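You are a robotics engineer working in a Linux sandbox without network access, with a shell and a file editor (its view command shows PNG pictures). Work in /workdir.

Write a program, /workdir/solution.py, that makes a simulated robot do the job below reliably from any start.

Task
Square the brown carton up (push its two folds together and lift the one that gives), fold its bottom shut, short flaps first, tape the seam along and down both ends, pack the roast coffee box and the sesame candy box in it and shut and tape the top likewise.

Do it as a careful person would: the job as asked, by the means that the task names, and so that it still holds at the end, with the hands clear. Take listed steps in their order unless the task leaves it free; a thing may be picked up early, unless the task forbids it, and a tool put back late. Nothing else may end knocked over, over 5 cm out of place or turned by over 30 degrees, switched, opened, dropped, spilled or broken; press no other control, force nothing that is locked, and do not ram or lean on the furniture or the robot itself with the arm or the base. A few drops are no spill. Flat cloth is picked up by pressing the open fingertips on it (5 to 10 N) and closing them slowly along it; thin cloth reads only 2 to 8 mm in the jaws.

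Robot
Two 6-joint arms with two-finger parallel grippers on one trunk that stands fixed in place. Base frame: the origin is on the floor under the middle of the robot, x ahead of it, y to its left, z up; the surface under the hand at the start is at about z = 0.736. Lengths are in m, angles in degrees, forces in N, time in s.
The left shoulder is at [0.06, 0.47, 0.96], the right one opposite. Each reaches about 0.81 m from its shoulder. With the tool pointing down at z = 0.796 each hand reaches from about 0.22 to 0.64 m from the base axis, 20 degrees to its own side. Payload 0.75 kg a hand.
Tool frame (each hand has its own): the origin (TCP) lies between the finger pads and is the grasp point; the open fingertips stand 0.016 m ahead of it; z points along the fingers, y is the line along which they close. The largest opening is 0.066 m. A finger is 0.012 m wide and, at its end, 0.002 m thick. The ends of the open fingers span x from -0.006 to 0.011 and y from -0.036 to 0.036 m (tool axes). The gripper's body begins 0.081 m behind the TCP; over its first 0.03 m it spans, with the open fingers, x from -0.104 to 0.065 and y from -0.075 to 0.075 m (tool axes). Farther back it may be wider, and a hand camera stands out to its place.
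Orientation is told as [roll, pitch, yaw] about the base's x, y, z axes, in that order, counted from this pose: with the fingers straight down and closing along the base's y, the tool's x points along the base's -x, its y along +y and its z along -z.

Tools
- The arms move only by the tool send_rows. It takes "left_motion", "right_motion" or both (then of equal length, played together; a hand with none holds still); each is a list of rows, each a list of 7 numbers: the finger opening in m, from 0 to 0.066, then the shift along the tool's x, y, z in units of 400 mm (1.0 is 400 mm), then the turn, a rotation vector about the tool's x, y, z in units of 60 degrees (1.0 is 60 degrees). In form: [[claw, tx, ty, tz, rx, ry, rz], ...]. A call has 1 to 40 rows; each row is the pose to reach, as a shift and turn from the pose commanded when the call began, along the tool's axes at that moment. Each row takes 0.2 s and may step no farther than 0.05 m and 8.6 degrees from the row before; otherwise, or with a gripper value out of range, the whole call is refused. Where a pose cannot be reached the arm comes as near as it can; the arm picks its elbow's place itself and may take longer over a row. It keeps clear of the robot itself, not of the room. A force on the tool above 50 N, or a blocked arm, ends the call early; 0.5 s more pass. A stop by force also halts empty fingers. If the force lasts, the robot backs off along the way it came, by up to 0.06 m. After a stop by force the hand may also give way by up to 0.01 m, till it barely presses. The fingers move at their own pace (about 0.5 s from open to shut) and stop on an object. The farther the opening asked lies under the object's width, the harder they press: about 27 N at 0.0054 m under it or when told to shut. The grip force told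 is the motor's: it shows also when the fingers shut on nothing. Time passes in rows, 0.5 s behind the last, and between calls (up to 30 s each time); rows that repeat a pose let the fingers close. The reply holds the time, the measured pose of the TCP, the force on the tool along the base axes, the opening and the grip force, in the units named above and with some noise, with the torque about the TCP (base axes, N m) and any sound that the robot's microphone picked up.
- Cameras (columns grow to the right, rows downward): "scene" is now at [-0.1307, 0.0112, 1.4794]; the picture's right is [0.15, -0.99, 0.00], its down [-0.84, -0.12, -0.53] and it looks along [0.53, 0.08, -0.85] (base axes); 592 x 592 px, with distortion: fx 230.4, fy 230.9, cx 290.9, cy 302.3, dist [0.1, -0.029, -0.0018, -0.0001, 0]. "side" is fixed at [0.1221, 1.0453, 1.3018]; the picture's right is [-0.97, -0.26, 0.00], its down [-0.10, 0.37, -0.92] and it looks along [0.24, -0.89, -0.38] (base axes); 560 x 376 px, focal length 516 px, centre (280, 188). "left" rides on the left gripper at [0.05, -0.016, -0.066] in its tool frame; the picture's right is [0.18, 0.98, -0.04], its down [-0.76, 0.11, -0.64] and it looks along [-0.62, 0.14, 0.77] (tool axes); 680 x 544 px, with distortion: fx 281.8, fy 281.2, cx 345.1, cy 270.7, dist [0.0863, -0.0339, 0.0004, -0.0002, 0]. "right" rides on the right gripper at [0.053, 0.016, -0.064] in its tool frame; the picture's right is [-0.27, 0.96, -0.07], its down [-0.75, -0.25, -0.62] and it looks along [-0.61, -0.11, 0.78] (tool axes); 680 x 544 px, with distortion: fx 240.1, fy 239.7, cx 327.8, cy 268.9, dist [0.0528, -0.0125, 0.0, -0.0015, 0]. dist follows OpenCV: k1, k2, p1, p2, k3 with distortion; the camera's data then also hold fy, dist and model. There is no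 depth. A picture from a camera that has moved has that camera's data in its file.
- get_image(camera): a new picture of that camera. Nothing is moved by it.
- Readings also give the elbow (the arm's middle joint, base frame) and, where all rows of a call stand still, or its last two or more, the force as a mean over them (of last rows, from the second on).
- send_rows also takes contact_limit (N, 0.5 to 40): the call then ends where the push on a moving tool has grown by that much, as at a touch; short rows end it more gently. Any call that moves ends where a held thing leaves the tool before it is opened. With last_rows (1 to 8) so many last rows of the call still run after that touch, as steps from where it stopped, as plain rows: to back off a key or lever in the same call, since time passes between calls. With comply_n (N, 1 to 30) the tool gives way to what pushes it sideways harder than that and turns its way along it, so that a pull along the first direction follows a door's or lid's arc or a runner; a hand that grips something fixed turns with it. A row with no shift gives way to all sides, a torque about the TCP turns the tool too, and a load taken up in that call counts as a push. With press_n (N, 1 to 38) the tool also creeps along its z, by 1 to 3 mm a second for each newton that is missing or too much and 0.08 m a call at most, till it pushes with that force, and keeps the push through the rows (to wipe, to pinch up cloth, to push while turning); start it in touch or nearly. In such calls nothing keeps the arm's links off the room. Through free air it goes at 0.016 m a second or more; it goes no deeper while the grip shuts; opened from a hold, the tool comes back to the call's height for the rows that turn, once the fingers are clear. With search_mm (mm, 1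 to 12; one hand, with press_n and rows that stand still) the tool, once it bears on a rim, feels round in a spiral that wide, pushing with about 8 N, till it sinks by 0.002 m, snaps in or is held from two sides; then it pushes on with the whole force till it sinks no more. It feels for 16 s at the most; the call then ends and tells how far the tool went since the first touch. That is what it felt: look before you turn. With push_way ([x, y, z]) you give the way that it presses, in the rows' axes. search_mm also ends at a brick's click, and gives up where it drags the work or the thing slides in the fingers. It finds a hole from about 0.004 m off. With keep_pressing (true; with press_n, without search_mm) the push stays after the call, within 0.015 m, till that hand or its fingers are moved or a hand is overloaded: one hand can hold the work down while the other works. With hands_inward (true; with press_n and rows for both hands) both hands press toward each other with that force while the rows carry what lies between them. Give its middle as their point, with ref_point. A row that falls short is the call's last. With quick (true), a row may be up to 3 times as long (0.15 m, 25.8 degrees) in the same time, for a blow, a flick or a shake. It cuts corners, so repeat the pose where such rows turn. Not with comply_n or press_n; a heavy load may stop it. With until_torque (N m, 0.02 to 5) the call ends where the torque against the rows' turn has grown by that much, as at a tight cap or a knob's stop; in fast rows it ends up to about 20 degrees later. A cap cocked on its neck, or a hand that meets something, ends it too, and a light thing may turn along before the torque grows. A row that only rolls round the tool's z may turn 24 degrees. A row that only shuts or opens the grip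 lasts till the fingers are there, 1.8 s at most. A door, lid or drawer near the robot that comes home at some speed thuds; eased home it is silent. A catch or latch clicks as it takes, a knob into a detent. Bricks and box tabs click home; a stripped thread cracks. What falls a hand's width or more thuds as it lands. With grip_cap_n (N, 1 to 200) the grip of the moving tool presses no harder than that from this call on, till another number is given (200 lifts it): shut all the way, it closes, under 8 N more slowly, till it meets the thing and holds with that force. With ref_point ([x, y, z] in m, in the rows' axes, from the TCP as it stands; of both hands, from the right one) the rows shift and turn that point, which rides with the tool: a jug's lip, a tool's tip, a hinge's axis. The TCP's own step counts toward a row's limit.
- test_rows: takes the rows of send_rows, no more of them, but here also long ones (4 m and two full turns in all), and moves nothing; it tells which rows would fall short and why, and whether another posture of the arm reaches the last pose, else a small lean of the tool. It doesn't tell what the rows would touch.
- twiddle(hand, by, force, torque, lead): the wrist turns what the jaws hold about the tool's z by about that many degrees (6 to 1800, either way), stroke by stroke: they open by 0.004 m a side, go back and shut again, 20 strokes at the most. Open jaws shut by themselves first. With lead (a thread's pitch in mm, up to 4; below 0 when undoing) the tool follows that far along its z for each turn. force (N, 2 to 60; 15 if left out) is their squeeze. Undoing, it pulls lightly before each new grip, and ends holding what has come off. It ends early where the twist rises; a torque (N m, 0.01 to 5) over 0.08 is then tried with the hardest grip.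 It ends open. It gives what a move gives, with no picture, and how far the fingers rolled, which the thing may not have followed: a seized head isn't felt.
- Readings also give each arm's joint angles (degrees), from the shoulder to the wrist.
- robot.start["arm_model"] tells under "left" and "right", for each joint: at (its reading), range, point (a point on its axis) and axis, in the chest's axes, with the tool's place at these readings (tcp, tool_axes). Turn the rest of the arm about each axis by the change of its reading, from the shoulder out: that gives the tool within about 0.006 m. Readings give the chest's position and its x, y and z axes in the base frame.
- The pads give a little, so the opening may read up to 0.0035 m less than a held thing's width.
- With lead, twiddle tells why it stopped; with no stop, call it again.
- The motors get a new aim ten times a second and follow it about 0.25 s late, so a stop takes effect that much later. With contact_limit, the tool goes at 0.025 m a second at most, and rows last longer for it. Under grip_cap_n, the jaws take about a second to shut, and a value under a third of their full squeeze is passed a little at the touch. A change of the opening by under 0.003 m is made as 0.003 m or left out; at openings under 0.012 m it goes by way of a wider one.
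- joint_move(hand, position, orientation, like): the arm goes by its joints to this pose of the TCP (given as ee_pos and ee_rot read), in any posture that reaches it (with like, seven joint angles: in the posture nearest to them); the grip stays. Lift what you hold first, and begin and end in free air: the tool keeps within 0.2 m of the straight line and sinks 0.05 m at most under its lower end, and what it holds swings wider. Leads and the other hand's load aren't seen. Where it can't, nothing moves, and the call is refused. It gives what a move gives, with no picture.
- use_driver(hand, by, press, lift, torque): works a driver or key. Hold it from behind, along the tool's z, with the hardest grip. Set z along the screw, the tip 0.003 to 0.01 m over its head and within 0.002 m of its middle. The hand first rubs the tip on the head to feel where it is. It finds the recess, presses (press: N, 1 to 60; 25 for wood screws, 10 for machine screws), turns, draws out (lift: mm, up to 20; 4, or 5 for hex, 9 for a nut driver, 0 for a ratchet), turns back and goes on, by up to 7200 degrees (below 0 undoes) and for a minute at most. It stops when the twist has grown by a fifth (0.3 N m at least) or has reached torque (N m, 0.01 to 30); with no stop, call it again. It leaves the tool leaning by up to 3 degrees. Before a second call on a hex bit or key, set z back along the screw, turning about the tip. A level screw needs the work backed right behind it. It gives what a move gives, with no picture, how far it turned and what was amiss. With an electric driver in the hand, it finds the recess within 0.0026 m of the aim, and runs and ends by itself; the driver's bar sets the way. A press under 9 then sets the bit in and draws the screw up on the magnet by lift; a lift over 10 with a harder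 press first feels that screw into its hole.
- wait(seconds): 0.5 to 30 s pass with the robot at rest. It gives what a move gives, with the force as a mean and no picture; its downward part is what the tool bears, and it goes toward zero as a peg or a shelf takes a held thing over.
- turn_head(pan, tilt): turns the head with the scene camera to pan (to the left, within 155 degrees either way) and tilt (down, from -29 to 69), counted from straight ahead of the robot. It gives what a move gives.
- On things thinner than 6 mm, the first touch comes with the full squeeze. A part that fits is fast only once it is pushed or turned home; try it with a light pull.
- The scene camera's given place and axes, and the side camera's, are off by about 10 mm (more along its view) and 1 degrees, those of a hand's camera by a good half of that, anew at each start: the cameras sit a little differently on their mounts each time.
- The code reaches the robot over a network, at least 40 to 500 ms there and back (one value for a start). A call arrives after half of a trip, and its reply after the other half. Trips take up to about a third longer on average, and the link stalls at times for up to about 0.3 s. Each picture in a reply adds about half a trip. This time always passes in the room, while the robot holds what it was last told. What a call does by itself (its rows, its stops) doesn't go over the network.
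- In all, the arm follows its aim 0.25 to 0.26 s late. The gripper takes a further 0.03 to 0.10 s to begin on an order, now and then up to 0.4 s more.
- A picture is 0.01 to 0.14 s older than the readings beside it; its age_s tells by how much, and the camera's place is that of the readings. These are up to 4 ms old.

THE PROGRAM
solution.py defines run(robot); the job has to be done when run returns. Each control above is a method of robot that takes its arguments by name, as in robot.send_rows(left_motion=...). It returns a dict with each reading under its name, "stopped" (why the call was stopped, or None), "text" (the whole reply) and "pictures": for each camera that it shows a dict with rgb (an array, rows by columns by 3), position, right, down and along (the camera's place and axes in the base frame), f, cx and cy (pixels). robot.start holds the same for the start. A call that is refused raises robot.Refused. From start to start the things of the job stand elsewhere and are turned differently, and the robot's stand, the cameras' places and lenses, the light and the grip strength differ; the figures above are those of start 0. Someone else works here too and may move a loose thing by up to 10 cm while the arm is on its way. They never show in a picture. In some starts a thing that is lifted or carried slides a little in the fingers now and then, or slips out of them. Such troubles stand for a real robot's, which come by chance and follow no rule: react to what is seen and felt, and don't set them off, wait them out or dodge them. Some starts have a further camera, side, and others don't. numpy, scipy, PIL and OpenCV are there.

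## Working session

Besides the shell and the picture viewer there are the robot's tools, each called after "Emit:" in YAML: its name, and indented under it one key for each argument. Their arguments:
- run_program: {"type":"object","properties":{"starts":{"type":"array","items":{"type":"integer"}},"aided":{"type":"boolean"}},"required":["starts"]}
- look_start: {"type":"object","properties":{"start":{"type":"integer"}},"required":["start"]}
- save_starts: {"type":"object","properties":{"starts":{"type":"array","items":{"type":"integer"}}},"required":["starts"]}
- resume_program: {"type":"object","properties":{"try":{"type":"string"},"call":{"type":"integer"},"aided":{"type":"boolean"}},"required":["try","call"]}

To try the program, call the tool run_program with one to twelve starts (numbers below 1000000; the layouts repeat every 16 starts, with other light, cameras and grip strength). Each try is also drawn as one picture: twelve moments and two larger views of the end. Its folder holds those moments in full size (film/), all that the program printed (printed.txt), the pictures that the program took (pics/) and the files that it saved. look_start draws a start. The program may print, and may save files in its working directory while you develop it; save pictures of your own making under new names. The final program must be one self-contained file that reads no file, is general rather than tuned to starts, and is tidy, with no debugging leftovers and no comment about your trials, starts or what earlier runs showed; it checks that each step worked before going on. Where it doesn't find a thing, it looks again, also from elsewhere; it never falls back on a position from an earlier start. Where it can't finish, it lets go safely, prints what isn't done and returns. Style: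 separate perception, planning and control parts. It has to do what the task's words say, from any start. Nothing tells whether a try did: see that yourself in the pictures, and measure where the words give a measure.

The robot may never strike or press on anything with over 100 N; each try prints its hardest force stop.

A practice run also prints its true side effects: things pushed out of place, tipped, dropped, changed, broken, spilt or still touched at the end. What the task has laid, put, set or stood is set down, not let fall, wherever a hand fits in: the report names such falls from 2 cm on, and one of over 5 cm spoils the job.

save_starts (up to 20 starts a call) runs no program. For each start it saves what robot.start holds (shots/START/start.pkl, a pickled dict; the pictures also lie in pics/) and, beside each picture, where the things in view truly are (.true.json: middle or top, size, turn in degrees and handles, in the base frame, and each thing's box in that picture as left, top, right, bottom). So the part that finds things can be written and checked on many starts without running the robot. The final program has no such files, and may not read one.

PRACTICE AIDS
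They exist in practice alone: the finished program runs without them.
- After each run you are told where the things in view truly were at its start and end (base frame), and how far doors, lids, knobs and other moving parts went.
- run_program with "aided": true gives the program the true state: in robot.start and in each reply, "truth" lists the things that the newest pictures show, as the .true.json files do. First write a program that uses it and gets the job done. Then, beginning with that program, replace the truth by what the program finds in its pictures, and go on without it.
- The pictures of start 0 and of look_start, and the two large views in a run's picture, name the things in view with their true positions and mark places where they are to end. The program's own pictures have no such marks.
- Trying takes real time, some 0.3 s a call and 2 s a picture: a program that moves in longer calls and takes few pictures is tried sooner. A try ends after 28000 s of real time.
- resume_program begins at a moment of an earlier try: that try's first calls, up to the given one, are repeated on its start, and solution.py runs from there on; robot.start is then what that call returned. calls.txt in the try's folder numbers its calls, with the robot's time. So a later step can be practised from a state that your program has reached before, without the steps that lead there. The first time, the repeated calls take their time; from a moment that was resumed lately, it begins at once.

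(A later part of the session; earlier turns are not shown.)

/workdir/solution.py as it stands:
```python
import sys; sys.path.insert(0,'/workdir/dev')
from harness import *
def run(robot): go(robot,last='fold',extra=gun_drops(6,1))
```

```bash
cd /workdir && cat src/c_vision.py
```

```text
# ----------------------------------------------------------------------------
# Perception: pictures, and fitting shapes to the warm-coloured things in them
# ----------------------------------------------------------------------------

def sample(image, pixels, outside=0.0):
    return map_coordinates(image, [pixels[..., 1], pixels[..., 0]], order=1, cval=outside, output=np.float32)


class View:
    """An undistorted picture, with its colours balanced so that the bench is (1, 1, 1)."""

    def __init__(self, picture, camera, white=None):
        self.camera = camera
        self.focal = np.array([picture["f"], picture.get("fy", picture["f"])])
        self.centre = np.array([picture["cx"], picture["cy"]])
        lens = np.eye(3)
        lens[:2] = np.c_[np.diag(self.focal), self.centre]
        raw = cv2.undistort(np.asarray(picture["rgb"], np.float32), lens,
                            np.array(picture.get("dist", np.zeros(5)), float))
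        self.white = self.bench_colour(raw, white)
        self.rgb = raw / self.white.astype(np.float32)
        self.tint = self.rgb[..., 0] - self.rgb[..., 2]
        red, green, blue = cv2.split(cv2.GaussianBlur(self.rgb, (0, 0), 0.8) + 0.02)
        self.warmth = np.log(red / blue)
        self.hue = (red - green) / np.maximum(red - blue, 0.02)
        self.warm = (red - blue > 0.19) & (self.warmth > 0.22)
        self.hidden = ((red < 0.38) & ~self.warm).astype(np.uint8)
        self.parts = slice(None)

    def bench_colour(self, raw, white):
        """The bench is the least warm of the large bright areas; a known cast helps to pick it out."""
        x, y = np.mgrid[0.3:0.7:0.01, -0.55:0.4:0.01]
        pixels = self.project(np.c_[x.ravel(), y.ravel(), np.full(x.size, BENCH_HEIGHT)])
        colours = np.stack([sample(raw[..., c], pixels) for c in range(3)], axis=1)
        colours = colours[colours.min(axis=1) > 30]
        if white is not None:
            colours = colours[np.ptp(np.log(colours / white), axis=1) < 0.12]
        if len(colours) < 20:
            return np.full(3, 170.0) if white is None else white
        colours = colours[colours.sum(axis=1) > 0.65 * np.percentile(colours.sum(axis=1), 85)]
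        warmth = colours[:, 0] / colours[:, 2]
        return np.median(colours[warmth <= 1.12 * np.percentile(warmth, 15)], axis=0)

    def project(self, points, camera=None):
        local = apply(inverse(self.camera if camera is None else camera), points)
        return local[..., :2] / np.maximum(local[..., 2:], 0.01) * self.focal + self.centre

    def hull(self, solid):
        return cv2.convexHull(np.round(self.project(solid).clip(-3000, 3000) * 8).astype(np.int32))

    def silhouette(self, solids, grow=0):
        mask = np.zeros(self.tint.shape, np.uint8)
        for solid in solids:
            if apply(inverse(self.camera), solid)[:, 2].min() > 0.01:
                cv2.fillConvexPoly(mask, self.hull(solid), 1, shift=3)
        return cv2.dilate(mask, np.ones((2 * grow + 1,) * 2, np.uint8)) if grow else mask

    def hide(self, spheres):
        """Marks where the robot's arms and its deck may stand in front of things."""
        behind_deck = self.camera[0, 3] < DECK_EDGE
        mask = self.silhouette([cuboid((0.1, -0.6, DECK_TOP), (DECK_EDGE + 0.03, 0.6, DECK_TOP))] * int(behind_deck))
        local = apply(inverse(self.camera), spheres[:, :3])
        for centre, point, radius in zip(self.project(spheres[:, :3]), local, spheres[:, 3]):
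            if point[2] > 0.15:
                cv2.circle(mask, (int(centre[0]), int(centre[1])), int(radius * self.focal[0] / point[2] + 1), 1, -1)
        self.hidden |= mask & ~self.warm

    def without(self, solids):
        """This view with other things taken for mere obstacles to it."""
        other, mask = copy(self), self.silhouette(solids, 1)
        other.hidden, other.warm = self.hidden | mask, self.warm & (mask == 0)
        return other

    def reds(self, parts):
        """This view with nothing but red taken for warm, so that it shows only these parts of a shape."""
        other, redness = copy(self), self.rgb[..., 0] - 1.7 * self.rgb[..., 1]
        other.tint, other.warm = 1.5 * redness.clip(min=-0.04), redness > 0.1
        other.hidden, other.parts = self.hidden & (self.rgb[..., 0] < 0.01), parts
        return other

    def creams(self):
        """This view with cream, which may be so bright that it looks white, taken for warm; from close by, fully so."""
        close = self.camera[2, 3] - BENCH_HEIGHT < 0.6
        other, green = copy(self), cv2.GaussianBlur(self.rgb[..., 1], (0, 0), 0.8)
        glare = np.maximum(1.5 * (green - 1.17), 10 * (green - 1.02).clip(0, 0.15) * self.warmth.clip(0, 0.1))
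        other.tint = 2 * (self.warmth + glare).clip(-0.05, 0.22) if close else self.tint + glare
        other.warm = (self.warmth + glare > 0.16) & (other.tint > 0.19) & (self.hidden == 0)
        return other

    def votes(self, wanted):
        """+1 where a thing may be, -1 where it cannot, 0 where the view is blocked."""
        return np.where(wanted, 1.0, self.hidden - 1.0).astype(np.float32)

    def cover(self, votes, solids):
        """The votes that a shape collects."""
        mask = self.silhouette(solids[self.parts])
        x, y, w, h = cv2.boundingRect(mask)
        return float((votes[y:y + h, x:x + w] * mask[y:y + h, x:x + w]).sum())

    def outline(self, solids):
        """Points on the silhouette, as (vertex, vertex, share between them), and their outward normals."""
        first, second, share, normals, count = [], [], [], [], 0
        corners = [self.project(solid) for solid in solids]
        spacing = np.clip(np.ptp(np.vstack(corners), axis=0).max() / 45, 2, 8)
        for pixels in corners:
            ring = cv2.convexHull(pixels.astype(np.float32), returnPoints=False)[:, 0]
            for i, j in zip(ring, np.roll(ring, -1)):
                edge = pixels[j] - pixels[i]
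                n = int(min(norm(edge), 1500) / spacing + 0.4)
                first += [count + i] * n
                second += [count + j] * n
                share += [(k + 0.5) / n for k in range(n)]
                normals += [unit((edge[1], -edge[0]))] * n
            count += len(pixels)
        marks, normals = np.c_[first, second, share], np.reshape(normals, (-1, 2))
        outside = self.project(marked_points(solids, marks)) + 2.5 * normals
        free = sample(self.silhouette(solids), outside, outside=1.0) < 0.1
        return marks[free], normals[free]

    def edges(self, solids, reach):
        """Looks across the silhouette for the step from warm to grey; also tells how much of it is in view."""
        marks, normals = self.outline(solids[self.parts])
        pixels = self.project(marked_points(solids, marks))
        steps = np.arange(-reach - 3, reach + 3.1, 0.5)
        line = pixels[:, None] + steps[:, None] * normals[:, None]
        sideways = (normals[:, ::-1] * (1, -1))[:, None]
        profile = sum(sample(self.tint, line + side * sideways) for side in (-1, 0, 1)) / 3
        fall = -gaussian_filter1d(profile, 1.6, axis=1, order=1, mode="nearest")
        possible = (np.roll(profile, -5, axis=1) < 0.15 + 0.3 * profile) & (np.abs(steps) <= reach)
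        best = np.argmax(fall * possible * np.exp(-0.7 * (steps / reach) ** 2), axis=1)
        rows = np.arange(len(best))
        before, peak, after = (fall[rows, np.clip(best + k, 0, len(steps) - 1)] for k in (-1, 0, 1))
        offset = steps[best] + 0.25 * ((after - before) / np.maximum(2 * peak - before - after, 1e-6)).clip(-2, 2)
        found = pixels + offset[:, None] * normals
        in_view = sample(self.hidden, pixels + 2.5 * normals, outside=1.0) < 0.3
        good = possible[rows, best] & (peak > 0.014) & (np.abs(offset) < reach)
        for out in (2.0, 3.5):
            good &= sample(self.hidden, found + out * normals, outside=1.0) < 0.3
        return Edges(marks[good], normals[good], found[good], int((in_view | good).sum()))


def marked_points(solids, marks):
    vertices = np.vstack(solids)
    share = marks[:, 2:]
    return vertices[marks[:, 0].astype(int)] * (1 - share) + vertices[marks[:, 1].astype(int)] * share


@dataclass
class Edges:
    marks: np.ndarray
    normals: np.ndarray
    pixels: np.ndarray
    in_view: int

    def misfit(self, view, solids, camera=None):
        return ((view.project(marked_points(solids, self.marks), camera) - self.pixels) * self.normals).sum(axis=1)


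@dataclass
class Fit:
    values: np.ndarray
    support: float
    points: int

    @property
    def good(self):
        return self.support > 0.5 and self.points >= 12


def soften(misfit, scale):
    """Residuals whose squares grow only slowly for outliers."""
    return np.sign(misfit) * np.sqrt(np.log1p((misfit / scale) ** 2))


def settle(views, shape, guess, steps, wanted=lambda view: view.warm):
    """Coarse search for the values with which a shape covers most of the wanted colour."""
    def score(values):
        solids = shape(values)
        return sum(view.cover(its_votes, solids) for view, its_votes in zip(views, votes))

    votes = [view.votes(wanted(view)) for view in views]
    return climb(score, guess, steps)


def climb(score, guess, steps):
    values, steps = np.array(guess, float), np.array(steps, float)
    best, random = score(values), np.random.default_rng(0)
    for scale in (1, 0.5, 0.25, 0.12):
        moves = np.r_[np.diag(steps)[steps > 0], 0.7 * steps * random.normal(size=(4, len(steps)))] * scale
        for _ in range(4):
            before = best
            for move in np.r_[moves, -moves]:
                best, values = max((best, values), (score(values + move), values + move), key=lambda pair: pair[0])
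            if best == before:
                break
    return values


def fit(views, shape, guess, spread, reach=6.0, settled=False):
    """Fits a shape's silhouette to the edges in the first view, then in all; values with no spread stay fixed."""
    guess, spread = np.array(guess, float), np.array(spread, float)
    basis = np.diag(spread)[spread > 0]
    state = np.zeros(len(basis))
    rounds = [[reach], [0.7 * reach], [3.0], [2.0]]
    if len(views) > 1:
        rounds = [[reach] + [30.0] * (len(views) - 1)] if settled else rounds
        rounds += [[2.0] + [span] * (len(views) - 1) for span in (22.0, 12.0, 7.0, 4.0, 3.0)]
    for spans in rounds:
        edges = [view.edges(shape(guess + state @ basis), span) for view, span in zip(views, spans)]

        def misfits(state):
            solids = shape(guess + state @ basis)
            return np.concatenate([edge.misfit(view, solids) / span for view, edge, span in zip(views, edges, spans)])

        state = least_squares(lambda s: np.r_[soften(misfits(s), 1 / 3), s], state, max_nfev=12).x
    near = int((np.abs(misfits(state)) < 0.65).sum())
    return Fit(guess + state @ basis, near / max(sum(edge.in_view for edge in edges), 1), near)


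class Plan:
    """A view of the bench from straight above."""

    CELL = 0.005
    GRID = np.mgrid[0.1:0.9:CELL, -0.85:0.7:CELL]
    NEAR = GRID[0] < 0.74

    def __init__(self, view, height):
        self.pixels = view.project(np.dstack([*self.GRID, np.full(self.GRID[0].shape, height)]))

    def of(self, image):
        return sample(image.astype(np.float32), self.pixels)

    @classmethod
    def at(cls, image, points):
        cells = (np.asarray(points)[..., :2] - cls.GRID[:, 0, 0]) / cls.CELL
        return sample(image, np.atleast_2d(cells[..., ::-1]))

    def match(self, layers, headings, within=NEAR):
        """The (x, y, heading) at which templates, given as functions of local x and y, score best."""
        dx, dy = np.mgrid[-50:51, -50:51] * self.CELL
        images = [(self.of(image), template) for image, template in layers]
        best = (-np.inf, None)
        for angle in headings:
            x, y = dx * cos(angle) + dy * sin(angle), dy * cos(angle) - dx * sin(angle)
            score = sum(cv2.filter2D(image, -1, template(x, y).astype(np.float32), borderType=cv2.BORDER_CONSTANT)
                        for image, template in images)
            score = np.where(within, score, -np.inf)
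            cell = np.unravel_index(np.argmax(score), score.shape)
            if score[cell] > best[0]:
                best = (score[cell], (self.GRID[0][cell], self.GRID[1][cell], angle))
        return best[1]


def framed_rectangle(length, width, rim):
    """A template that wants its inside filled and its rim empty."""
    def template(x, y):
        out = np.maximum(np.abs(x) - length / 2, np.abs(y) - width / 2)
        return np.where(out < 0, 1.0, np.where(out < rim, -0.5, 0.0))
    return template


def card_pixels(view):
    return view.warm & (view.warmth < 1.15) & (view.hue > 0.3) & (view.hue < 0.7)


def slot_darkness(view, base):
    """How clearly the slots between short and long flaps show where this reading puts them."""
    x, y = np.meshgrid(WIDTH - LENGTH / 2 + np.arange(-0.016, 0.0161, 0.001),
                       np.r_[-0.115:-0.06:0.004, 0.06:0.115:0.004])
    pixels = view.project(apply(base, np.dstack([x, y, flat_top(x)])))
    red = sample(view.rgb[..., 0], pixels)
    rows = (sample(view.warm.astype(np.uint8), pixels)[:, [0, -1]] > 0.5).all(axis=1)
    return (np.median(red, axis=1) - red.min(axis=1))[rows].mean() if rows.sum() > 5 else 0.0


def find_flat_carton(views, bench, height_spread=0.0, last=None):
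    """The base of the flat carton, or None. Its slots, or its last known pose, tell which end is which."""
    scene, template = views[0], framed_rectangle(LENGTH + WIDTH, 2 * HALF_TUBE, 0.03)
    x, y, angle = Plan(scene, bench + 0.01).match([(scene.votes(card_pixels(scene)), template)], range(-180, 0, 4))
    guesses = [(x - WIDTH / 2 * cos(a), y - WIDTH / 2 * sin(a), bench, a) for a in (angle, angle + 180)]
    readings = [fit(views, lambda values: flat_shape(placed(values)), guess, (0.02, 0.02, height_spread, 5))
                for guess in guesses]
    if last is None:
        best = max(readings, key=lambda reading: slot_darkness(scene, placed(reading.values)))
    else:
        best = max(readings, key=lambda reading: cos(reading.values[3] - heading(last)))
    return placed(best.values) if best.good else None


def fit_carton(views, guess, spread, bench):
    """Seeks the opened carton close to a guess, then farther off; gives (how well the views bear it out, carton)."""
    def carton(change):
        return guess.changed(change) if bench is None else guess.changed(change).resting(bench)

    def shape(change):
        return carton(change).shape()

    spread = np.array(spread, float)
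    start = np.zeros(len(spread))
    results = [fit(views, shape, start, spread)]
    if results[0].support < 0.75:
        results.append(fit(views, shape, settle(views[:1], shape, start, spread), spread))
    if max(result.support for result in results) < 0.65:
        votes, steps = views[0].votes(views[0].warm), np.linspace(-0.12, 0.12, 9)
        changes = (np.r_[x, y, 0, 0, 0, turn, np.zeros(5)] for x, y, turn in product(steps, steps, range(-60, 61, 20)))
        start = max(changes, key=lambda change: views[0].cover(votes, shape(change)))
        results.append(fit(views, shape, settle(views[:1], shape, start, spread), spread))
    best = max(results, key=lambda result: result.support)
    return best.support * best.good, carton(best.values)


def find_carton(views, guesses, spread, bench=None):
    """The opened carton near one of the guesses, or None; with the bench's height given, it rests on it."""
    support, carton = max((fit_carton(views, guess, spread, bench) for guess in guesses), key=lambda pair: pair[0])
    return carton if support else None


class GunColours:
    """Where a view shows the red of the gun's handle and hub, and the orange of its tape."""

    def __init__(self, view):
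        red = view.warm & (view.warmth > 0.6) & (view.hue > 0.7)
        pale = view.warm & ~red & (view.warmth < 1.0)
        self.view, self.red, self.orange = view, view.votes(red), view.votes(view.warm & ~red) * ~pale

    def screen(self, base):
        """The gun's plate, if it is on the camera's side of the coloured parts."""
        return [apply(base, GUN_PLATE)] * int((inverse(base) @ self.view.camera)[2, 3] < 0)

    def votes(self, base):
        """The votes that the red and the orange parts collect, as far as they show."""
        (handle, hub, *tape), plate = gun_shape(base), self.screen(base)
        red, orange = map(self.view.silhouette, ([handle, hub - len(plate) * TAPE_WIDTH * base[:3, 2]], tape))
        screened = self.view.silhouette(plate)
        return np.r_[self.red[red > screened], self.orange[orange > red | screened]]

    def footings(self, bench):
        """Where the gun may rest, roughly: it is a red bar with a coloured disc at one end."""
        def roll(x, y):
            return np.hypot(x - ROLL[0], y - ROLL[1]) < ROLL_RADIUS

        def reds(x, y):
            return roll(x, y) + 5 * framed_rectangle(0.12, 0.026, 0)(x + 0.094, y + 0.0175)

        layers = [(self.red > 0, reds), (self.orange > 0, roll)]
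        x, y, angle = Plan(self.view, bench + 0.04).match(layers, range(-180, 180, 8), True)
        return [placed((x, y, bench, angle + turn)) @ shift(along, across)
                for turn, along, across in product((0, -20, 20), (0, -0.03, 0.03), (0, -0.02, -0.04, 0.02))]


def fit_gun(colours, rest, start):
    """How well the views bear out a gun that rests in this way near a footing's (x, y, z, heading), and its base."""
    views = [each.view.without(each.screen(placed(start) @ rest)) for each in colours]
    result = fit(views, lambda values: gun_shape(placed(values) @ rest), start, (0.02, 0.02, 0, 5), 4)
    base = placed(result.values) @ rest
    votes = np.concatenate([each.votes(base) for each in colours])
    return result.good * (votes.sum() - 0.3 * np.abs(votes).sum()), base


def find_gun(views, bench, last=None):
    """The base of the tape gun on the bench, on any side, or None; it is sought by colour, and where it was last."""
    def likeness(values):
        return colours[0].votes(placed(values) @ rest).sum()

    colours, fits = [GunColours(view) for view in views], []
    starts = [placing(footing) for footing in colours[0].footings(bench)]
    for rest in GUN_RESTS.values():
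        fits.append(fit_gun(colours, rest, climb(likeness, max(starts, key=likeness), (0.015, 0.015, 0, 8))))
    if last is not None:
        x, y, _, angle = placing(gun_footing(last))
        fits.append(fit_gun(colours, GUN_RESTS[gun_side(last)], (x, y, bench, angle)))
    merit, base = max(fits, key=lambda pair: pair[0])
    return base if merit > 0 else None


def find_held_gun(views, guess):
    """The base of the gun in the hand, where it may have slid and swung between the fingers, or None."""
    def base(change):
        return guess @ about_hold(twist(change))

    def shape(change):
        return gun_shape(base(change))

    reds = [view.reds(GUN_RED_PARTS) for view in views]
    starts = np.zeros(6), settle(reds, shape, np.zeros(6), (0.008, 0, 0.004, 0, 6, 0))
    best = max((fit(views[:1] + reds[1:], shape, start, (0.005, 0.001, 0.002, 0.7, 5, 0.7), 4) for start in starts),
               key=lambda result: result.support)
    return base(best.values) if best.support > 0.4 else None


def taped_share(view, rim, points):
    """Of the points on the carton's middle plane that show, the share that is warmer than the card beside them."""
    rows = [view.project(apply(rim @ shift(y=across), points)) for across in (-0.006, 0.006, -0.052, 0.052)]
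    warmth, shown = (np.array([sample(image, row) for row in rows])
                     for image in (view.warmth, view.warm.astype(np.uint8)))
    middle, card = warmth[:2][shown[:2] > 0.9], warmth[2:][shown[2:] > 0.9]
    return np.mean(middle > np.median(card) + 0.22) if len(middle) and len(card) else 0.0


def box_colour(view, name):
    """How strongly each pixel shows the box's own colour: yellow for the candy, red for the coffee."""
    excess = view.tint * (2 * view.hue - 1)
    return np.clip((-excess if "candy" in name else excess) / 0.2, 0, 1) * (view.warm & (view.warmth > 0.5))


def fit_box(views, colour, guess, doubt):
    """How well the views bear a box out that lies near the guess and shows its colour, and that box."""
    def shape(change):
        return guess.changed(change).shape()

    start = settle(views, shape, np.zeros(10), doubt * np.array([0.01, 0.01, 0, 0, 0, 15, 0, 0, 0, 0]))
    result = fit(views, shape, start, (0.02, 0.02, 0, 0, 0, 10, 0.025, 0.001, 0.0005, 0.0005), 4, settled=True)
    covered = views[0].silhouette(shape(result.values)) > views[0].hidden
    needed = 0.6 if guess.base[0, 3] < WORK_DEPTH else 0.85
    plausible = result.support > needed and result.points >= 18 and colour[covered].sum() > 0.12 * covered.sum()
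    return result.support * plausible, guess.changed(result.values)


def find_box(views, room, name, last=None):
    """A box lying on the bench on a long face, or None; it is sought by its colour, and where it was last."""
    size, colour = np.array(BOX_SIZES[name]), box_colour(views[0], name)
    views = [view.creams() for view in views]
    plan = Plan(views[0], room.bench + size[2] / 2)
    layer = colour + 0.25 * views[0].warm - 0.15, framed_rectangle(size[0] + 0.02, size[1] + 0.03, 0.04)
    untried = Plan.NEAR & ((room.inside > 0) | (Plan.GRID[0] < 0.35))
    best, found = 0, None
    for _ in range(3):
        x, y, angle = plan.match([layer], range(0, 180, 15), untried)
        untried &= np.hypot(Plan.GRID[0] - x, Plan.GRID[1] - y) > 0.09
        for doubt in (1, 0.15):
            for order, odds in (([0, 1, 2], 1.0), ([0, 2, 1], 0.8)):
                support, box = fit_box(views, colour, Box(name, placed((x, y, room.bench, angle)), size[order]), doubt)
                if support * odds > best:
                    best, found = support * odds, box
            if best > 0.88:
                return found
    if last and not found:
        best, found = fit_box(views, colour, last, 0)
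    return found if best else None


def find_packed(view, carton, name):
    """How far along the carton its inside is yellower, for the candy, or redder, for the coffee, than card; or None."""
    along, across = np.mgrid[-0.105:0.105:0.002, -0.06:0.06:0.002]
    height = np.full(along.shape, 2 * CARD - HALF_SHUT + BOX_SIZES[name][2])
    pixels = view.project(apply(carton.middle, np.dstack([along, across, height])))
    shown = sample(view.hidden, pixels, outside=1.0) < 0.5
    if shown.sum() < 500:
        return None
    excess = sample(cv2.GaussianBlur(view.rgb, (0, 0), 0.8) @ np.array([1, -2, 1]), pixels)[shown]
    excess -= np.median(excess)
    coloured = excess < -0.13 if "candy" in name else excess > 0.15
    return np.mean(np.percentile(along[shown][coloured], (20, 80))) if coloured.mean() > 0.012 else None


def disc(radius):
    cells = 2 * int(radius / Plan.CELL) + 1
    return cv2.getStructuringElement(cv2.MORPH_ELLIPSE, (cells, cells))


def distance_from(mask):
    """Each place's distance from a part of the plan, negative within it."""
    outside, inside = (cv2.distanceTransform(part.astype(np.uint8), cv2.DIST_L2, 5) for part in (~mask, mask))
    return (outside - inside) * Plan.CELL


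def survey_bench(view, bench, things):
    """Two plans: how far each place is inside the bench's edge, and how far from things foreign to the job."""
    plan = Plan(view, bench)
    shade = np.log(cv2.GaussianBlur(view.rgb, (0, 0), 1.2) + 0.02)
    contrast = cv2.morphologyEx(shade, cv2.MORPH_GRADIENT, np.ones((3, 3), np.uint8)).max(axis=2)
    plain = (np.ptp(shade, axis=2) < 0.14) & (shade[..., 1] > -0.55) & (contrast < 0.06) & (view.hidden == 0)
    bare = plan.of(plain) > 0.5
    known = cv2.dilate(plan.of(view.silhouette(things)), disc(0.025)) > 0.5
    areas = cv2.connectedComponents(cv2.morphologyEx((bare | known).astype(np.uint8), cv2.MORPH_OPEN, disc(0.03)))[1]
    free = areas == np.argmax(np.bincount(areas[known & (areas > 0)], minlength=1))
    top = np.zeros(free.shape, np.uint8)
    cv2.fillConvexPoly(top, cv2.convexHull(cv2.findNonZero((free & ~known).astype(np.uint8))), 1)
    foreign = cv2.erode(top, disc(0.015)) & ~free & (plan.of(view.hidden) < 0.5)
    foreign = cv2.morphologyEx(foreign, cv2.MORPH_OPEN, disc(0.02)) > 0
    return distance_from(top == 0), distance_from(foreign)
```

```bash
cd /workdir && cat src/e_planning.py && cat dev/harness.py && cat dev/mk.sh dev/build.sh
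```

```text
# ----------------------------------------------------------------------------
# Planning: ways for the arms
# ----------------------------------------------------------------------------

OPEN, ROW_TIME = 0.066, 0.2
PARKED = np.array([-15.0, -15.0, 95.0, 0.0, 90.0, 0.0])


def padded(items, length):
    return items + items[-1:] * (length - len(items))


def steps_between(a, b, stride, turn):
    return max(1, int(np.ceil(max(norm((b - a)[:3, 3]) / stride, norm(rotation_between(a, b)) / turn) - 1e-6)))


def rows_between(model, start, end):
    """Into how many rows a straight line between joint angles has to be cut."""
    count = int(np.abs(end - start).max() / 14) + 1
    while True:
        tools = [model.tool(q) for q in np.linspace(start, end, count + 1)]
        if all(steps_between(a, b, 0.045, 8.2) == 1 for a, b in zip(tools, tools[1:])):
            return count
        count += 1 + count // 8


def follow(model, q, poses, counts=None):
    """The joint angles, from q on, along straight lines through the poses; None if they are out of reach."""
    path = []
    for leg, (a, b) in enumerate(zip(poses, poses[1:])):
        count = counts[leg] if counts else steps_between(a, b, 0.03, 10)
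        for step in range(1, count + 1):
            q = model.solve(blend(a, b, step / count), q)
            if q is None:
                return None
            path.append(q)
    return path


def best_path(model, poses, near):
    """The joint angles through the poses that keep best off the joints' ends; None if there are none."""
    paths = [follow(model, q, poses[:1] + poses) for q in model.postures(poses[0])]
    return max(filter(None, paths), default=None,
               key=lambda path: min(25, *map(model.margin, path)) - 0.03 * np.abs(path[0] - near).max())


def cuboid_distances(points, cuboids):
    """Each point's signed distance from the nearest of some cuboids."""
    vertices = np.array(cuboids)
    edges = vertices[:, [4, 2, 1]] - vertices[:, :1]
    beyond = np.abs(np.einsum("pcj,cij->pci", points[:, None] - vertices.mean(axis=1), unit(edges))) - norm(edges) / 2
    return (norm(beyond.clip(min=0)) + beyond.max(axis=2).clip(max=0)).min(axis=1)


def sphere_distances(points, spheres):
    return (norm(points[:, None] - spheres[:, :3]) - spheres[:, 3]).min(axis=1)


def elbow_room(model, q):
    """How far the hand keeps from its own upper arm and from the column that the arm stands on."""
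    spheres = arm_spheres(model.links(q), OPEN)
    hand, column = spheres[:HAND_SPHERES], [(*model.shoulder - depth * Z, 0.075) for depth in (0, 0.06, 0.12)]
    return (sphere_distances(hand[:, :3], np.r_[spheres[-4:], column]) - hand[:, 3]).min()


def filling_spheres(cuboids, tool):
    """Spheres, in the tool's frame, that stand for cuboids."""
    spheres = []
    for vertices in cuboids:
        edges = vertices[[4, 2, 1]] - vertices[0]
        counts = np.ceil(norm(edges) / 0.05).astype(int)
        shares = (np.array(list(np.ndindex(*counts))) + 0.5) / counts
        spheres += [np.r_[point, norm(norm(edges) / counts) / 2.4]
                    for point in apply(inverse(tool), vertices[0] + shares @ edges)]
    return np.array(spheres)


class Room:
    """What stands still: the bench, foreign things on it, the robot's deck and whatever is beside the robot."""

    STEEP, TALL, DEPTH, HALF_WIDTH = 0.1, 0.28, 0.77, 0.82
    DECK = cuboid((-0.3, -0.62, 0.7), (DECK_EDGE, 0.62, DECK_TOP))

    def __init__(self, bench, inside, clear):
        self.bench, self.inside, self.clear = bench, inside, clear

    def clearances(self, spheres, cuboids=(), others=None):
        """How far each sphere is from the room, from the cuboids and from other spheres."""
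        points, height = spheres[:, :3], spheres[:, 2] - self.bench
        foreign = Plan.at(self.clear, points[:, :2].clip(Plan.GRID[:, 0, 0], Plan.GRID[:, -2, -2]))
        distances = [height, self.DEPTH - points[:, 0], self.HALF_WIDTH - np.abs(points[:, 1]),
                     np.maximum(foreign + 0.5 * (height - self.STEEP).clip(min=0), height - self.TALL),
                     cuboid_distances(points, [self.DECK, *cuboids])]
        if others is not None:
            distances.append(sphere_distances(points, others))
        return np.min(distances, axis=0) - spheres[:, 3]


class Router:
    """Finds ways between two sets of joint angles; near either end a way may be as tight as that end is."""

    LEVERS = np.array([1, 1, 1, 0.5, 0.5, 0.35])
    LOW, HIGH = np.array([(-60, -60, 15, -172, -100, -172), (110, 65, 165, 172, 120, 172)])
    MARGIN = 0.035

    def __init__(self, spheres_at, clearances, allowed, start, goal):
        self.spheres_at, self.clearances, self.allowed = spheres_at, clearances, allowed
        self.start, self.goal = start, goal
        self.ends = [(spheres[:, :3], clearances(spheres)) for spheres in map(spheres_at, (start, goal))]

    def free(self, q):
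        spheres = self.spheres_at(q)
        needed = np.min([gaps + 0.15 * norm(spheres[:, :3] - points) for points, gaps in self.ends], axis=0)
        return self.allowed(q) and np.all(self.clearances(spheres) > np.minimum(needed - 0.004, self.MARGIN))

    def line(self, a, b):
        return np.linspace(a, b, int(np.abs((b - a) * self.LEVERS).max() / 2.5) + 2)[1:]

    def grow(self, tree, target):
        """Adds a branch that goes from the nearest one as far as it can toward the target."""
        branch = tree[np.argmin(norm((np.array([branch[-1] for branch in tree]) - target) * self.LEVERS))]
        reached = list(takewhile(self.free, self.line(branch[-1], target)))
        if reached:
            branch = branch + reached[-1:]
            tree.append(branch)
        return branch

    def shortened(self, route):
        points = route[:1] + [q for a, b in zip(route, route[1:]) for q in np.linspace(a, b, 4)[1:]]
        short, here = [], 0
        while here < len(points) - 1:
            here = next((there for there in range(len(points) - 1, here + 1, -1)
                         if all(map(self.free, self.line(points[here], points[there])))), here + 1)
            short.append(points[here])
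        return short

    def route(self):
        """The joint angles to pass, the goal's last; None if there is no way."""
        if all(map(self.free, self.line(self.start, self.goal))):
            return [self.goal]
        random, trees = np.random.default_rng(0), ([[self.start]], [[self.goal]])
        for count, scale in enumerate(np.linspace(0.5, 1.5, 2500)):
            between = self.start + random.beta(0.5, 0.5) * (self.goal - self.start)
            target = between + scale * random.normal((0, -18, -8, 0, 0, 0), (15, 12, 15, 20, 20, 20))
            way = -1 if count % 2 else 1
            one, other = trees[::way]
            branch = self.grow(one, target.clip(self.LOW, self.HIGH))
            outward, homeward = (branch, self.grow(other, branch[-1]))[::way]
            if np.allclose(outward[-1], homeward[-1]):
                return self.shortened(outward + homeward[-2::-1])
        return None


def facing(model, eye, target, up):
    """The tool pose that puts the hand's camera at eye, with the target in the clear above the fingers."""
    return frame(eye, target - eye, x=up) @ inverse(frame(model.mount[:3, 3], (-0.3, 0, 1), x=X))


def viewpoints(model, target, distances, is_free, count):
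    """Joint angles, chosen at random, from which the hand's camera sees the target."""
    random, found = np.random.default_rng(0), []
    homeward = atan2(*(model.shoulder - target)[1::-1])
    for _ in range(60 * count):
        direction = turn_z(random.uniform(0, 360)) @ turn_y(random.uniform(5, 58))
        eye = target + direction[:3, 2] * random.uniform(*distances)
        up = turn_z(homeward + random.uniform(-110, 110))[:3, 0] - 0.3 * Z
        found += [q for q in model.postures(facing(model, eye, target, up))
                  if model.margin(q) > 8 and q[2] > 25 and abs(q[3]) < 115 and abs(q[4]) > 8
                  and elbow_room(model, q) > 0.04 and is_free(q)]
        if len(found) >= count:
            break
    return found


def telling_views(model, candidates, target, count):
    """The views that tell most about where the fingertips are when they work at the bench's middle."""
    def slopes(quantity):
        errors = np.diag(Calibration.ARM) / 100
        return np.array([quantity(model.corrected(np.eye(4), e[:6], e[6:])) - quantity(model) for e in errors]) * 100

    def image(camera):
        local = apply(inverse(camera), target + cuboid((-0.12, -0.12, 0), (0.12, 0.12, 0))[::2])
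        return (local[:, :2] / local[:, 2:]).ravel() / 0.003

    side = np.sign(model.shoulder[1])
    working = [model.nearest(frame((0.37, 0, 0.85), z, x=-X), PARKED)
               for z in ((0, -side, -2), (1, -side, -2), (0, -side, 0))]
    tips = slopes(lambda m: np.concatenate([m.tool(q)[:3, 3] for q in working]))
    gains = [(lambda s: s @ s.T)(slopes(lambda m: image(m.camera(q)))) for q in candidates]
    known, chosen = np.eye(len(Calibration.ARM)), []
    for _ in range(min(count, len(candidates))):
        best = min(set(range(len(gains))) - set(chosen),
                   key=lambda i: np.trace(tips.T @ np.linalg.solve(known + gains[i], tips)))
        known, chosen = known + gains[best], chosen + [best]
    tour = [PARKED]
    while chosen:
        chosen.sort(key=lambda i: np.abs(candidates[i] - tour[-1]).sum())
        tour.append(candidates[chosen.pop(0)])
    return tour[1:]
"""dev harness: runs Job steps with logging, pickles state at step boundaries"""
from lib import *
import lib,os,re,traceback
K=int(re.search(r'start(\d+)',os.getcwd()).group(1)) if 'start' in os.getcwd() else 0
G=dict(n=0,A=None,truth={},t=0,seen=0,reply=None); LOG=None
def log(*a,show=False):
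    s=' '.join(str(x) for x in a); LOG.write(s+'\n'); LOG.flush()
    if show: print(s)
def where():
    return '<'.join(f'{f.name}:{f.lineno}' for f in [f for f in traceback.extract_stack() if '_job' in f.filename and f.name not in('<lambda>','attempt')][::-1][:3])
class Proxy:
    def __init__(s,robot): s.r=robot; s.start=robot.start; s.Refused=robot.Refused
    def __getattr__(s,name):
        def f(**k):
            try: r=getattr(s.r,name)(**k)
            except s.r.Refused as e: G['n']+=REFUSED_COUNTS; log('REFUSED',name,where(),e,show=True); raise
            G['n']+=1; G['t']=r.get('time_s',G['t'])
            if name=='get_image':
                if k['camera']=='scene': G['truth']={}
                G['truth'].update({t['name']:t for t in r.get('truth') or []})
            else: G['reply']=r
            if r.get('stopped') or 'out of reach' in r['text']: log('STOP',G['n'],where(),' '.join(l for l in r['text'].split('\n') if not re.match('time_s|chest|head|(left|right)_(ee|ft|gr|el|fi|jo)|.*joints allow|stops so far',l))[:200],show=True); log('   q',r.get('left_joint angles'),r.get('right_joint angles'))
            if r.get('heard'): log('  heard',G['n'],r['heard'])
            return r
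        return f
REFUSED_COUNTS=0
def mine(p): return apply(G['A'],p) if G['A'] is not None else np.array(p)
def align(base):
    T=G['truth']; t=T.get('brown carton')
    if not t: return
    c=np.array(t['centre'])-0.002*Z; yaw=t['yaw']; w=T.get('brown carton back wall')
    if w: d=np.array(w['pivot'])-c; yaw=atan2(d[1],d[0])
    G['A']=base@inverse(placed((*c,yaw))); log('align',(base[:3,3]-c)*1e3,round(heading(G['A']),2))
def mm(v): return np.round(np.asarray(v)*1e3).astype(int)
def angles(): return ' '.join(''.join(w[0] for w in n.split()[2:])+f"={t['now']:.0f}" for n,t in sorted(G['truth'].items()) if 'now' in t)
def true_roller():
    J=G['J']; t=G['truth'].get('red tape gun')
    if not t or J.gun_grip is None: return ''
    r=J.right.pose@inverse(J.gun_grip); a,b=apply(r,(0,0,.029)),apply(r,(-.094,-.017,.029)); A,B=mine(t['centre']),mine(t['handles'][0])
    R=Rotation.align_vectors([A-B],[a-b])[0].as_matrix()
    return 'true'+str(mm(apply(inverse(J.carton.rim),A+R@(apply(r,ROLLER)-a))))
def compare(J,kind,r,a):
    T=G['truth']; dy=heading(G['A']) if G['A'] is not None else 0
    if kind=='see_flat':
        t=T.get('brown carton'); return [flat_shape(r)],f'{r[:3,3]} {heading(r):.1f}'+(f" err {mm(r[:3,3]+.002*Z-mine(t['centre']))} {wrap(heading(r)-t['yaw']-dy):.1f}" if t else '')
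    if kind=='see_box':
        t=T.get(r.name); return [r.shape()],f'{r.name[:6]} {r.base[:3,3]} {heading(r.base):.0f}'+(f" err {mm(r.base[:3,3]+r.size[2]/2*Z-mine(t['centre']))} {wrap(heading(r.base)-t['yaw']-dy,180):.1f} size {mm(r.size-t['size'])}" if t else '')
    if kind in('see_gun','see_held_gun'):
        if kind=='see_held_gun': r=J.right.pose@inverse(J.gun_grip)
        t=T.get('red tape gun'); s=f'{r[:3,3]} {heading(r):.0f}' if kind=='see_gun' else f'in hand {mm((J.gun_grip-GUN_GRIP)[:3,3])} {rotation_between(GUN_GRIP,J.gun_grip).round(1)}'
        return [gun_shape(r)],s+(f" err {mm(apply(r,(0,0,.029))-mine(t['centre']))} handle {mm(apply(r,(-.094,-.017,.029))-mine(t['handles'][0]))}" if t else '')
    S=r.shape(); C=np.array([s.mean(0) for s in S]); E=[]
    for n,t in T.items():
        if n.startswith('brown') and 'centre' in t and (n.endswith('wall') or n=='brown carton'): d=C[::3]-mine(t['centre']); E.append(str(mm(d[norm(d).argmin()])))
    return [S],f'{r.middle[:3,3]} h{heading(r.middle):.1f} tilt{acos(abs(r.middle[2,2])):.0f} c{r.corner:.0f} {np.round(r.upper).astype(int)} err {"".join(E)} | {angles()}'
def hook():
    lib.print=lambda *a:log(G['n'],*[str(x)[:90] for x in a],show=True)
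    look=Sight.look
    def look2(s,*a): G['views']=v=look(s,*a); return v
    Sight.look=look2
    def wrap_see(cls,kind):
        f=getattr(cls,kind)
        def g(J,*a,**k):
            LAST.clear(); t0=time.process_time(); r=None
            try: r=f(J,*a,**k); shapes,s=compare(J,kind,r,a); return r
            except Failure as e:
                shapes,s=compare(J,kind,a[0],a) if kind=='see_carton' else ([],''); s=f'FAILED ({e}) guess '+s; raise
            finally:
                if 's' in locals():
                    log(f"{G['n']} {kind} [{where()}] {s} sup {[round(x.support,2) for x in LAST]} {time.process_time()-t0:.1f}s",show=SHOW)
                    sheet([draw(v,shapes,3 if i==0 else 1,60) for i,v in enumerate(G['views'])],len(G['views']),520,460,f"v{G['n']:03d}_{kind[4:]}.png")
                    pickle.dump(dict(views=[slim(v) for v in G['views']],things=J.things(dict(see_box=a and a[0],see_gun='tape gun',see_held_gun='tape gun').get(kind,'carton')),args=[x for x in a if not isinstance(x,Arm)],k=k,bench=J.room.bench,room=J.room,truth=G['truth'],A=G['A'],result=r,tools=[x.pose for x in J.rig.arms]),open(f"v{G['n']:03d}_{kind[4:]}.pkl",'wb'))
        setattr(cls,kind,g)
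    for kind in('see_flat','see_carton','see_box','see_gun','see_held_gun'): wrap_see(Job if kind in Job.__dict__ else Workshop,kind)
    bs=lib.find_packed
    def bs2(v,c,n): pickle.dump((slim(v),c),open(f"in{G['n']}.pkl",'wb')); log('share',n,[bs(v,c,m) for m in BOX_SIZES]); return bs(v,c,n)
    lib.find_packed=bs2
    play=Rig.play
    def play2(R,tracks,**o):
        try: play(R,tracks,**o)
        finally:
            r=G['reply']
            with open('rec.pkl','ab') as fh:
                for a in tracks: pickle.dump(dict(n=G['n'],where=where(),arm=a.name,aim=a.aim_q,order=a.order_q,q=a.q,way=a.way,push=a.push,bias=a.bias,w=a.cargo.weight,grav=a.told.weight_torques(a.q),J=a.told.jacobian(a.q),F=np.r_[r[a.name+'_ft_force'],r[a.name+'_ft_torque']],stop=r['stopped'],track=np.array([p[0] for p in tracks[a]]),R=a.told.tool(a.q)[:3,:3],mid=a.cargo.middle,nose=a.cargo.nose),fh)
            log(f"  {G['n']} {G['t']:.0f}s [{where()}]",' | '.join(f"{a.name[0]} {mm(a.pose[:3,3])} lag{mm(a.lag)} F{np.round(r[a.name+'_ft_force']).astype(int)} g{a.gap*1e3:.1f}/{r[a.name+'_gripper_force']:.0f}N"+(f" nose{mm(apply(inverse(G['J'].carton.rim)@a.pose,a.cargo.nose))}" if a.cargo.weight>3 else '') for a in tracks))
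        if any(w in where() for w in WATCH): R.picture('scene'); t=G['truth'].get('brown carton'); log('     ',t and (mm(mine(t['centre'])),t['yaw'],t['tilt']),angles(),true_roller())
    Rig.play=play2
    init=View.__init__
    def init2(v,p,c,w=None): v.src=(p,w); init(v,p,c,w)
    View.__init__=init2
def slim(v): return (v.src,v.camera,np.packbits(v.hidden))
def fat(s):
    v=View(s[0][0],s[1],s[0][1]); v.hidden=np.unpackbits(s[2])[:v.hidden.size].reshape(v.hidden.shape); return v
def drop_at(fn,text,share,hand='left',skip=0):
    """test of recoveries: opens the fingers part way through the move made on the source line holding text"""
    src=open('/workdir/src/h_job.py').read().split('\n'); perform=Rig.perform; left=[skip+1]
    def p2(R,orders,**o):
        hit=any(f.name==fn and text in src[f.lineno-1] for f in traceback.extract_stack() if '_job' in f.filename)
        left[0]-=hit
        if not hit or left[0]: return perform(R,orders,**o)
        left[0]=-1; a=getattr(R,hand); n=max(1,int(share*len(orders[a]))); perform(R,{x:r[:n] for x,r in orders.items()})
        perform(R,{a:[(a.sent,OPEN)]*8}); log('DROPPED',G['n'],show=True); a.stay(); raise Stopped('dropped for a test')
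    Rig.perform=p2
SHOW=False; WATCH=[]
def go(robot,resume=None,last=None,watch=(),show=False,extra=None):
    global LOG,SHOW
    LOG=open('log.txt','w'); SHOW=show; WATCH[:]=watch; hook(); P=Proxy(robot); done=None
    if resume:
        J,g,done=pickle.load(open(f'/workdir/runs/{resume}.pkl','rb')); G.update(g); J.rig.robot=P; J.__dict__.setdefault('squeezes',GENTLE_SQUEEZES); J.fold_heights=cycle((.002,.004,0,.003)); J.__dict__.setdefault('calibrated_at',np.eye(4))
        log('resumed dq',[np.abs(np.delete(robot.start[a.name+'_joint angles'],2)-a.q).max() for a in J.rig.arms] if 'left_ee_pos' in robot.start else '',show=True)
    else:
        J=Job(P); G['truth']={t['name']:t for t in robot.start.get('truth') or []}
    G['J']=J; steps=dev_steps(J); names=[n for n,_ in steps]
    for n,f in steps[names.index(done)+1 if done else 0:] if last!=done or not done else []:
        log('==',n)
        try: f()
        except Exception as e:
            log('FAIL',n,repr(e),G['n'],traceback.format_exc() if not isinstance(e,Failure) else [f.lineno for f in traceback.extract_tb(e.__traceback__) if '_job' in f.filename],show=True); return
        if G['A'] is None or n=='recal': align(J.flat)
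        J.rig.wait(0.5); J.rig.robot=None; fh=J.__dict__.pop('fold_heights'); pickle.dump((J,{k:G[k] for k in('n','A','t')},n),open(f'{n}.pkl','wb')); J.rig.robot=P; J.fold_heights=fh
        log(f"done {n}: call {G['n']} t={G['t']:.0f}"); pass
        if n==last: break
    print('reached',n if 'n' in locals() else '',G['n'],G['t'])
    if extra: extra(J)
def gun_drops(count,seed=0,then_tape=True):
    """test of the gun's recovery: lets it fall at places along its way to the carton"""
    def f(J):
        rng=np.random.default_rng(seed+K); r=J.right
        for i in range(count):
            try:
                J.attempt_=J.lift_gun(); rim=J.carton.rim; home=J.gun_home
                goal=best_path(r.model,[rolling(rim@shift(y=-.13),.14,rng.uniform(-.02,.04),0)@J.gun_grip],r.aim_q)[0]
                q=r.aim_q+rng.uniform(.7,1)*(goal-r.aim_q)+rng.normal(size=6)*(0,0,0,0,6,22)-(0,2,4,0,0,8)
                J.swing(r,q); J.rig.move(r.to(grip=OPEN),hold=8); J.gun_grip,r.cargo=None,r.NOTHING
            except Failure as e: log('test: ',e,show=True)
            J.let_go(r); n=G['n']; S=[]; see=J.see_gun
            def see2(*a):
                g=see(*a)
                if not a: S.append(f'{gun_side(g)}@{mm(g[:2,3])//10}h{heading(g):.0f}')
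                return g
            J.see_gun=see2
            try:
                for left in(2,1,0):
                    try: J.restore_gun(); break
                    except Failure as e:
                        log('  retry',G['n'],e,show=True); J.let_go(r)
                        if not left: log('drop',i,'LOST',n,*S,show=True); return
            finally: del J.see_gun
            log('drop',i,n,*S,show=True)
        if then_tape: J.attempt(J.tape); J.attempt(J.tidy_up); print('taped')
    return f
#!/bin/bash
# usage: mk.sh "resume='056_start1/cal',last='room'"
cat > /workdir/solution.py <<EOT
import sys; sys.path.insert(0,'/workdir/dev')
from harness import *
def run(robot): go(robot,$1)
EOT
#!/bin/bash
cat /workdir/src/[a-z]_*.py > /workdir/solution.py && python3 -m py_compile /workdir/solution.py && wc /workdir/solution.py
```

```bash
cd /workdir && cp -r src src_121 && dev/build.sh && ls runs | tail -20 && ls runs/121_start86 | head -80 && grep -n "drop\|retry\|see_gun\|heard" runs/121_start86/log.txt | cut -c1-220 | tail -40
```

```text
  2792  15322 132900 /workdir/solution.py
118_start231
119_start232
119_start235
119_start236
119_start237
119_start238
119_start239
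119_start240
119_start241
119_start242
119_start243
119_start244
119_start245
120_start233
121_start80
121_start83
121_start86
121_start88
121_start90
121_start94
cal.pkl
calls.txt
film
film.png
fold.pkl
lay.pkl
log.txt
open.pkl
pics
places.pkl
printed.txt
rec.pkl
recal.pkl
room.pkl
room1.pkl
solution.py
square.pkl
stand.pkl
v059_flat.pkl
v059_flat.png
v064_gun.pkl
v064_gun.png
v069_box.pkl
v069_box.png
v073_box.pkl
v073_box.png
v092_box.pkl
v092_box.png
v096_box.pkl
v096_box.png
v115_flat.pkl
v115_flat.png
v119_flat.pkl
v119_flat.png
v136_flat.pkl
v136_flat.png
v196_flat.pkl
v196_flat.png
v200_gun.pkl
v200_gun.png
v205_flat.pkl
v205_flat.png
v207_flat.pkl
v207_flat.png
v213_flat.pkl
v213_flat.png
v228_carton.pkl
v228_carton.png
v239_carton.pkl
v239_carton.png
v245_carton.pkl
v245_carton.png
v252_carton.pkl
v252_carton.png
v262_carton.pkl
v262_carton.png
v269_carton.pkl
v269_carton.png
v280_carton.pkl
v280_carton.png
v284_carton.pkl
v284_carton.png
v319_carton.pkl
v319_carton.png
v334_carton.pkl
v334_carton.png
v356_carton.pkl
v356_carton.png
v359_gun.pkl
v359_gun.png
v363_gun.pkl
v363_gun.png
v375_gun.pkl
v375_gun.png
v386_gun.pkl
v386_gun.png
v390_gun.pkl
v390_gun.png
v408_gun.pkl
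v408_gun.png
26:64 see_gun [choose_places:208] [ 0.524 -0.53   0.729] -1 err [3 0 0] handle [2 0 0] sup [0.97, 0.36, 0.51, 0.5, 0.97] 0.8s
118:200 see_gun [choose_places:208<calibrate_again:203] [ 0.525 -0.531  0.73 ] -1 err [ 4 -1  1] handle [ 3 -1  1] sup [0.98, 0.43, 0.54, 0.54, 0.98] 0.8s
257:359 see_gun [lift_gun:649] [ 0.525 -0.531  0.73 ] -1 err [-2 -1  0] handle [-2 -1  0] sup [0.98, 0.42, 0.55, 0.51, 0.98] 0.8s
259:363 see_gun [grip_gun:600<lift_gun:656] [ 0.525 -0.53   0.73 ] -1 err [-2  0  0] handle [-3  0  0] sup [0.74, 0.23, 0.37, 0.18, 0.74] 1.3s
266:  heard 370 thud
271:375 see_gun [restore_gun:698] [ 0.621 -0.387  0.787] 177 sup [0.4, 0.33, 0.92, 0.41] 0.8s
281:386 see_gun [restore_gun:698] [ 0.525 -0.418  0.787] 175 err [ 2 -3  1] handle [ 4 -2  7] sup [0.37, 0.31, 0.86, 0.51, 0.86] 0.9s
283:390 see_gun [grip_gun:600<slide_gun:641<restore_gun:701] [ 0.525 -0.419  0.787] 174 err [ 2 -4  1] handle [ 3 -4  7] sup [0.24, 0.18, 0.75, 0.22, 0.76] 1.3s
300:408 see_gun [restore_gun:698] [ 0.464 -0.449  0.787] -21 err [ 6 -5  1] handle [ 6 -3  7] sup [0.72, 0.27, 0.42, 0.25, 0.97] 0.9s
302:412 see_gun [grip_gun:600<slide_gun:641<restore_gun:701] [ 0.459 -0.442  0.787] -21 err [ 0 -2  1] handle [ 0 -1  7] sup [0.29, 0.25, 0.78, 0.15, 0.77] 1.3s
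315:  heard 425 thud, thud
318:430 see_gun [restore_gun:698] [ 0.263 -0.468  0.776] -94 sup [0.3, 0.5, 0.0, 0.36, 0.0, 0.32, 0.55, 0.0, 0.38, 0.0] 1.5s
328:441 see_gun [restore_gun:698] [ 0.263 -0.457  0.776] -95 sup [0.23, 0.52, 0.0, 0.35, 0.0] 0.8s
352:463 see_gun [restore_gun:698] FAILED (the right arm does not follow its way) guess  sup [0.33, 0.44, 0.0, 0.33, 0.0, 0.37, 0.5, 0.0, 0.35, 0.0, 0.0, 0.0, 0.0, 0.0, 0.0] 2.9s
353:  retry 463 the right arm does not follow its way
371:480 see_gun [restore_gun:698] FAILED (the right arm does not follow its way) guess  sup [0.3, 0.48, 0.0, 0.39, 0.0, 0.35, 0.5, 0.0, 0.38, 0.0, 0.0, 0.0, 0.0, 0.0, 0.0] 2.9s
372:  retry 480 the right arm does not follow its way
377:489 see_gun [restore_gun:698] [ 0.276 -0.523  0.779] 112 sup [0.26, 0.44, 0.0, 0.33, 0.0, 0.43, 0.33, 0.29, 0.68, 0.0] 1.7s
379:493 see_gun [grip_gun:600<slide_gun:641<restore_gun:701] FAILED (the tape gun is not to be seen) guess  sup [0.05, 0.13, 0.0, 0.12, 0.21, 0.0, 0.0, 0.0, 0.0, 0.0] 1.7s
380:  retry 493 the tape gun is not to be seen
384:drop 0 LOST 373 180@[ 62 -39]h177 180@[ 52 -42]h175 180@[ 46 -45]h-21 90@[ 26 -47]h-94 90@[ 26 -46]h-95 270@[ 27 -53]h112
```

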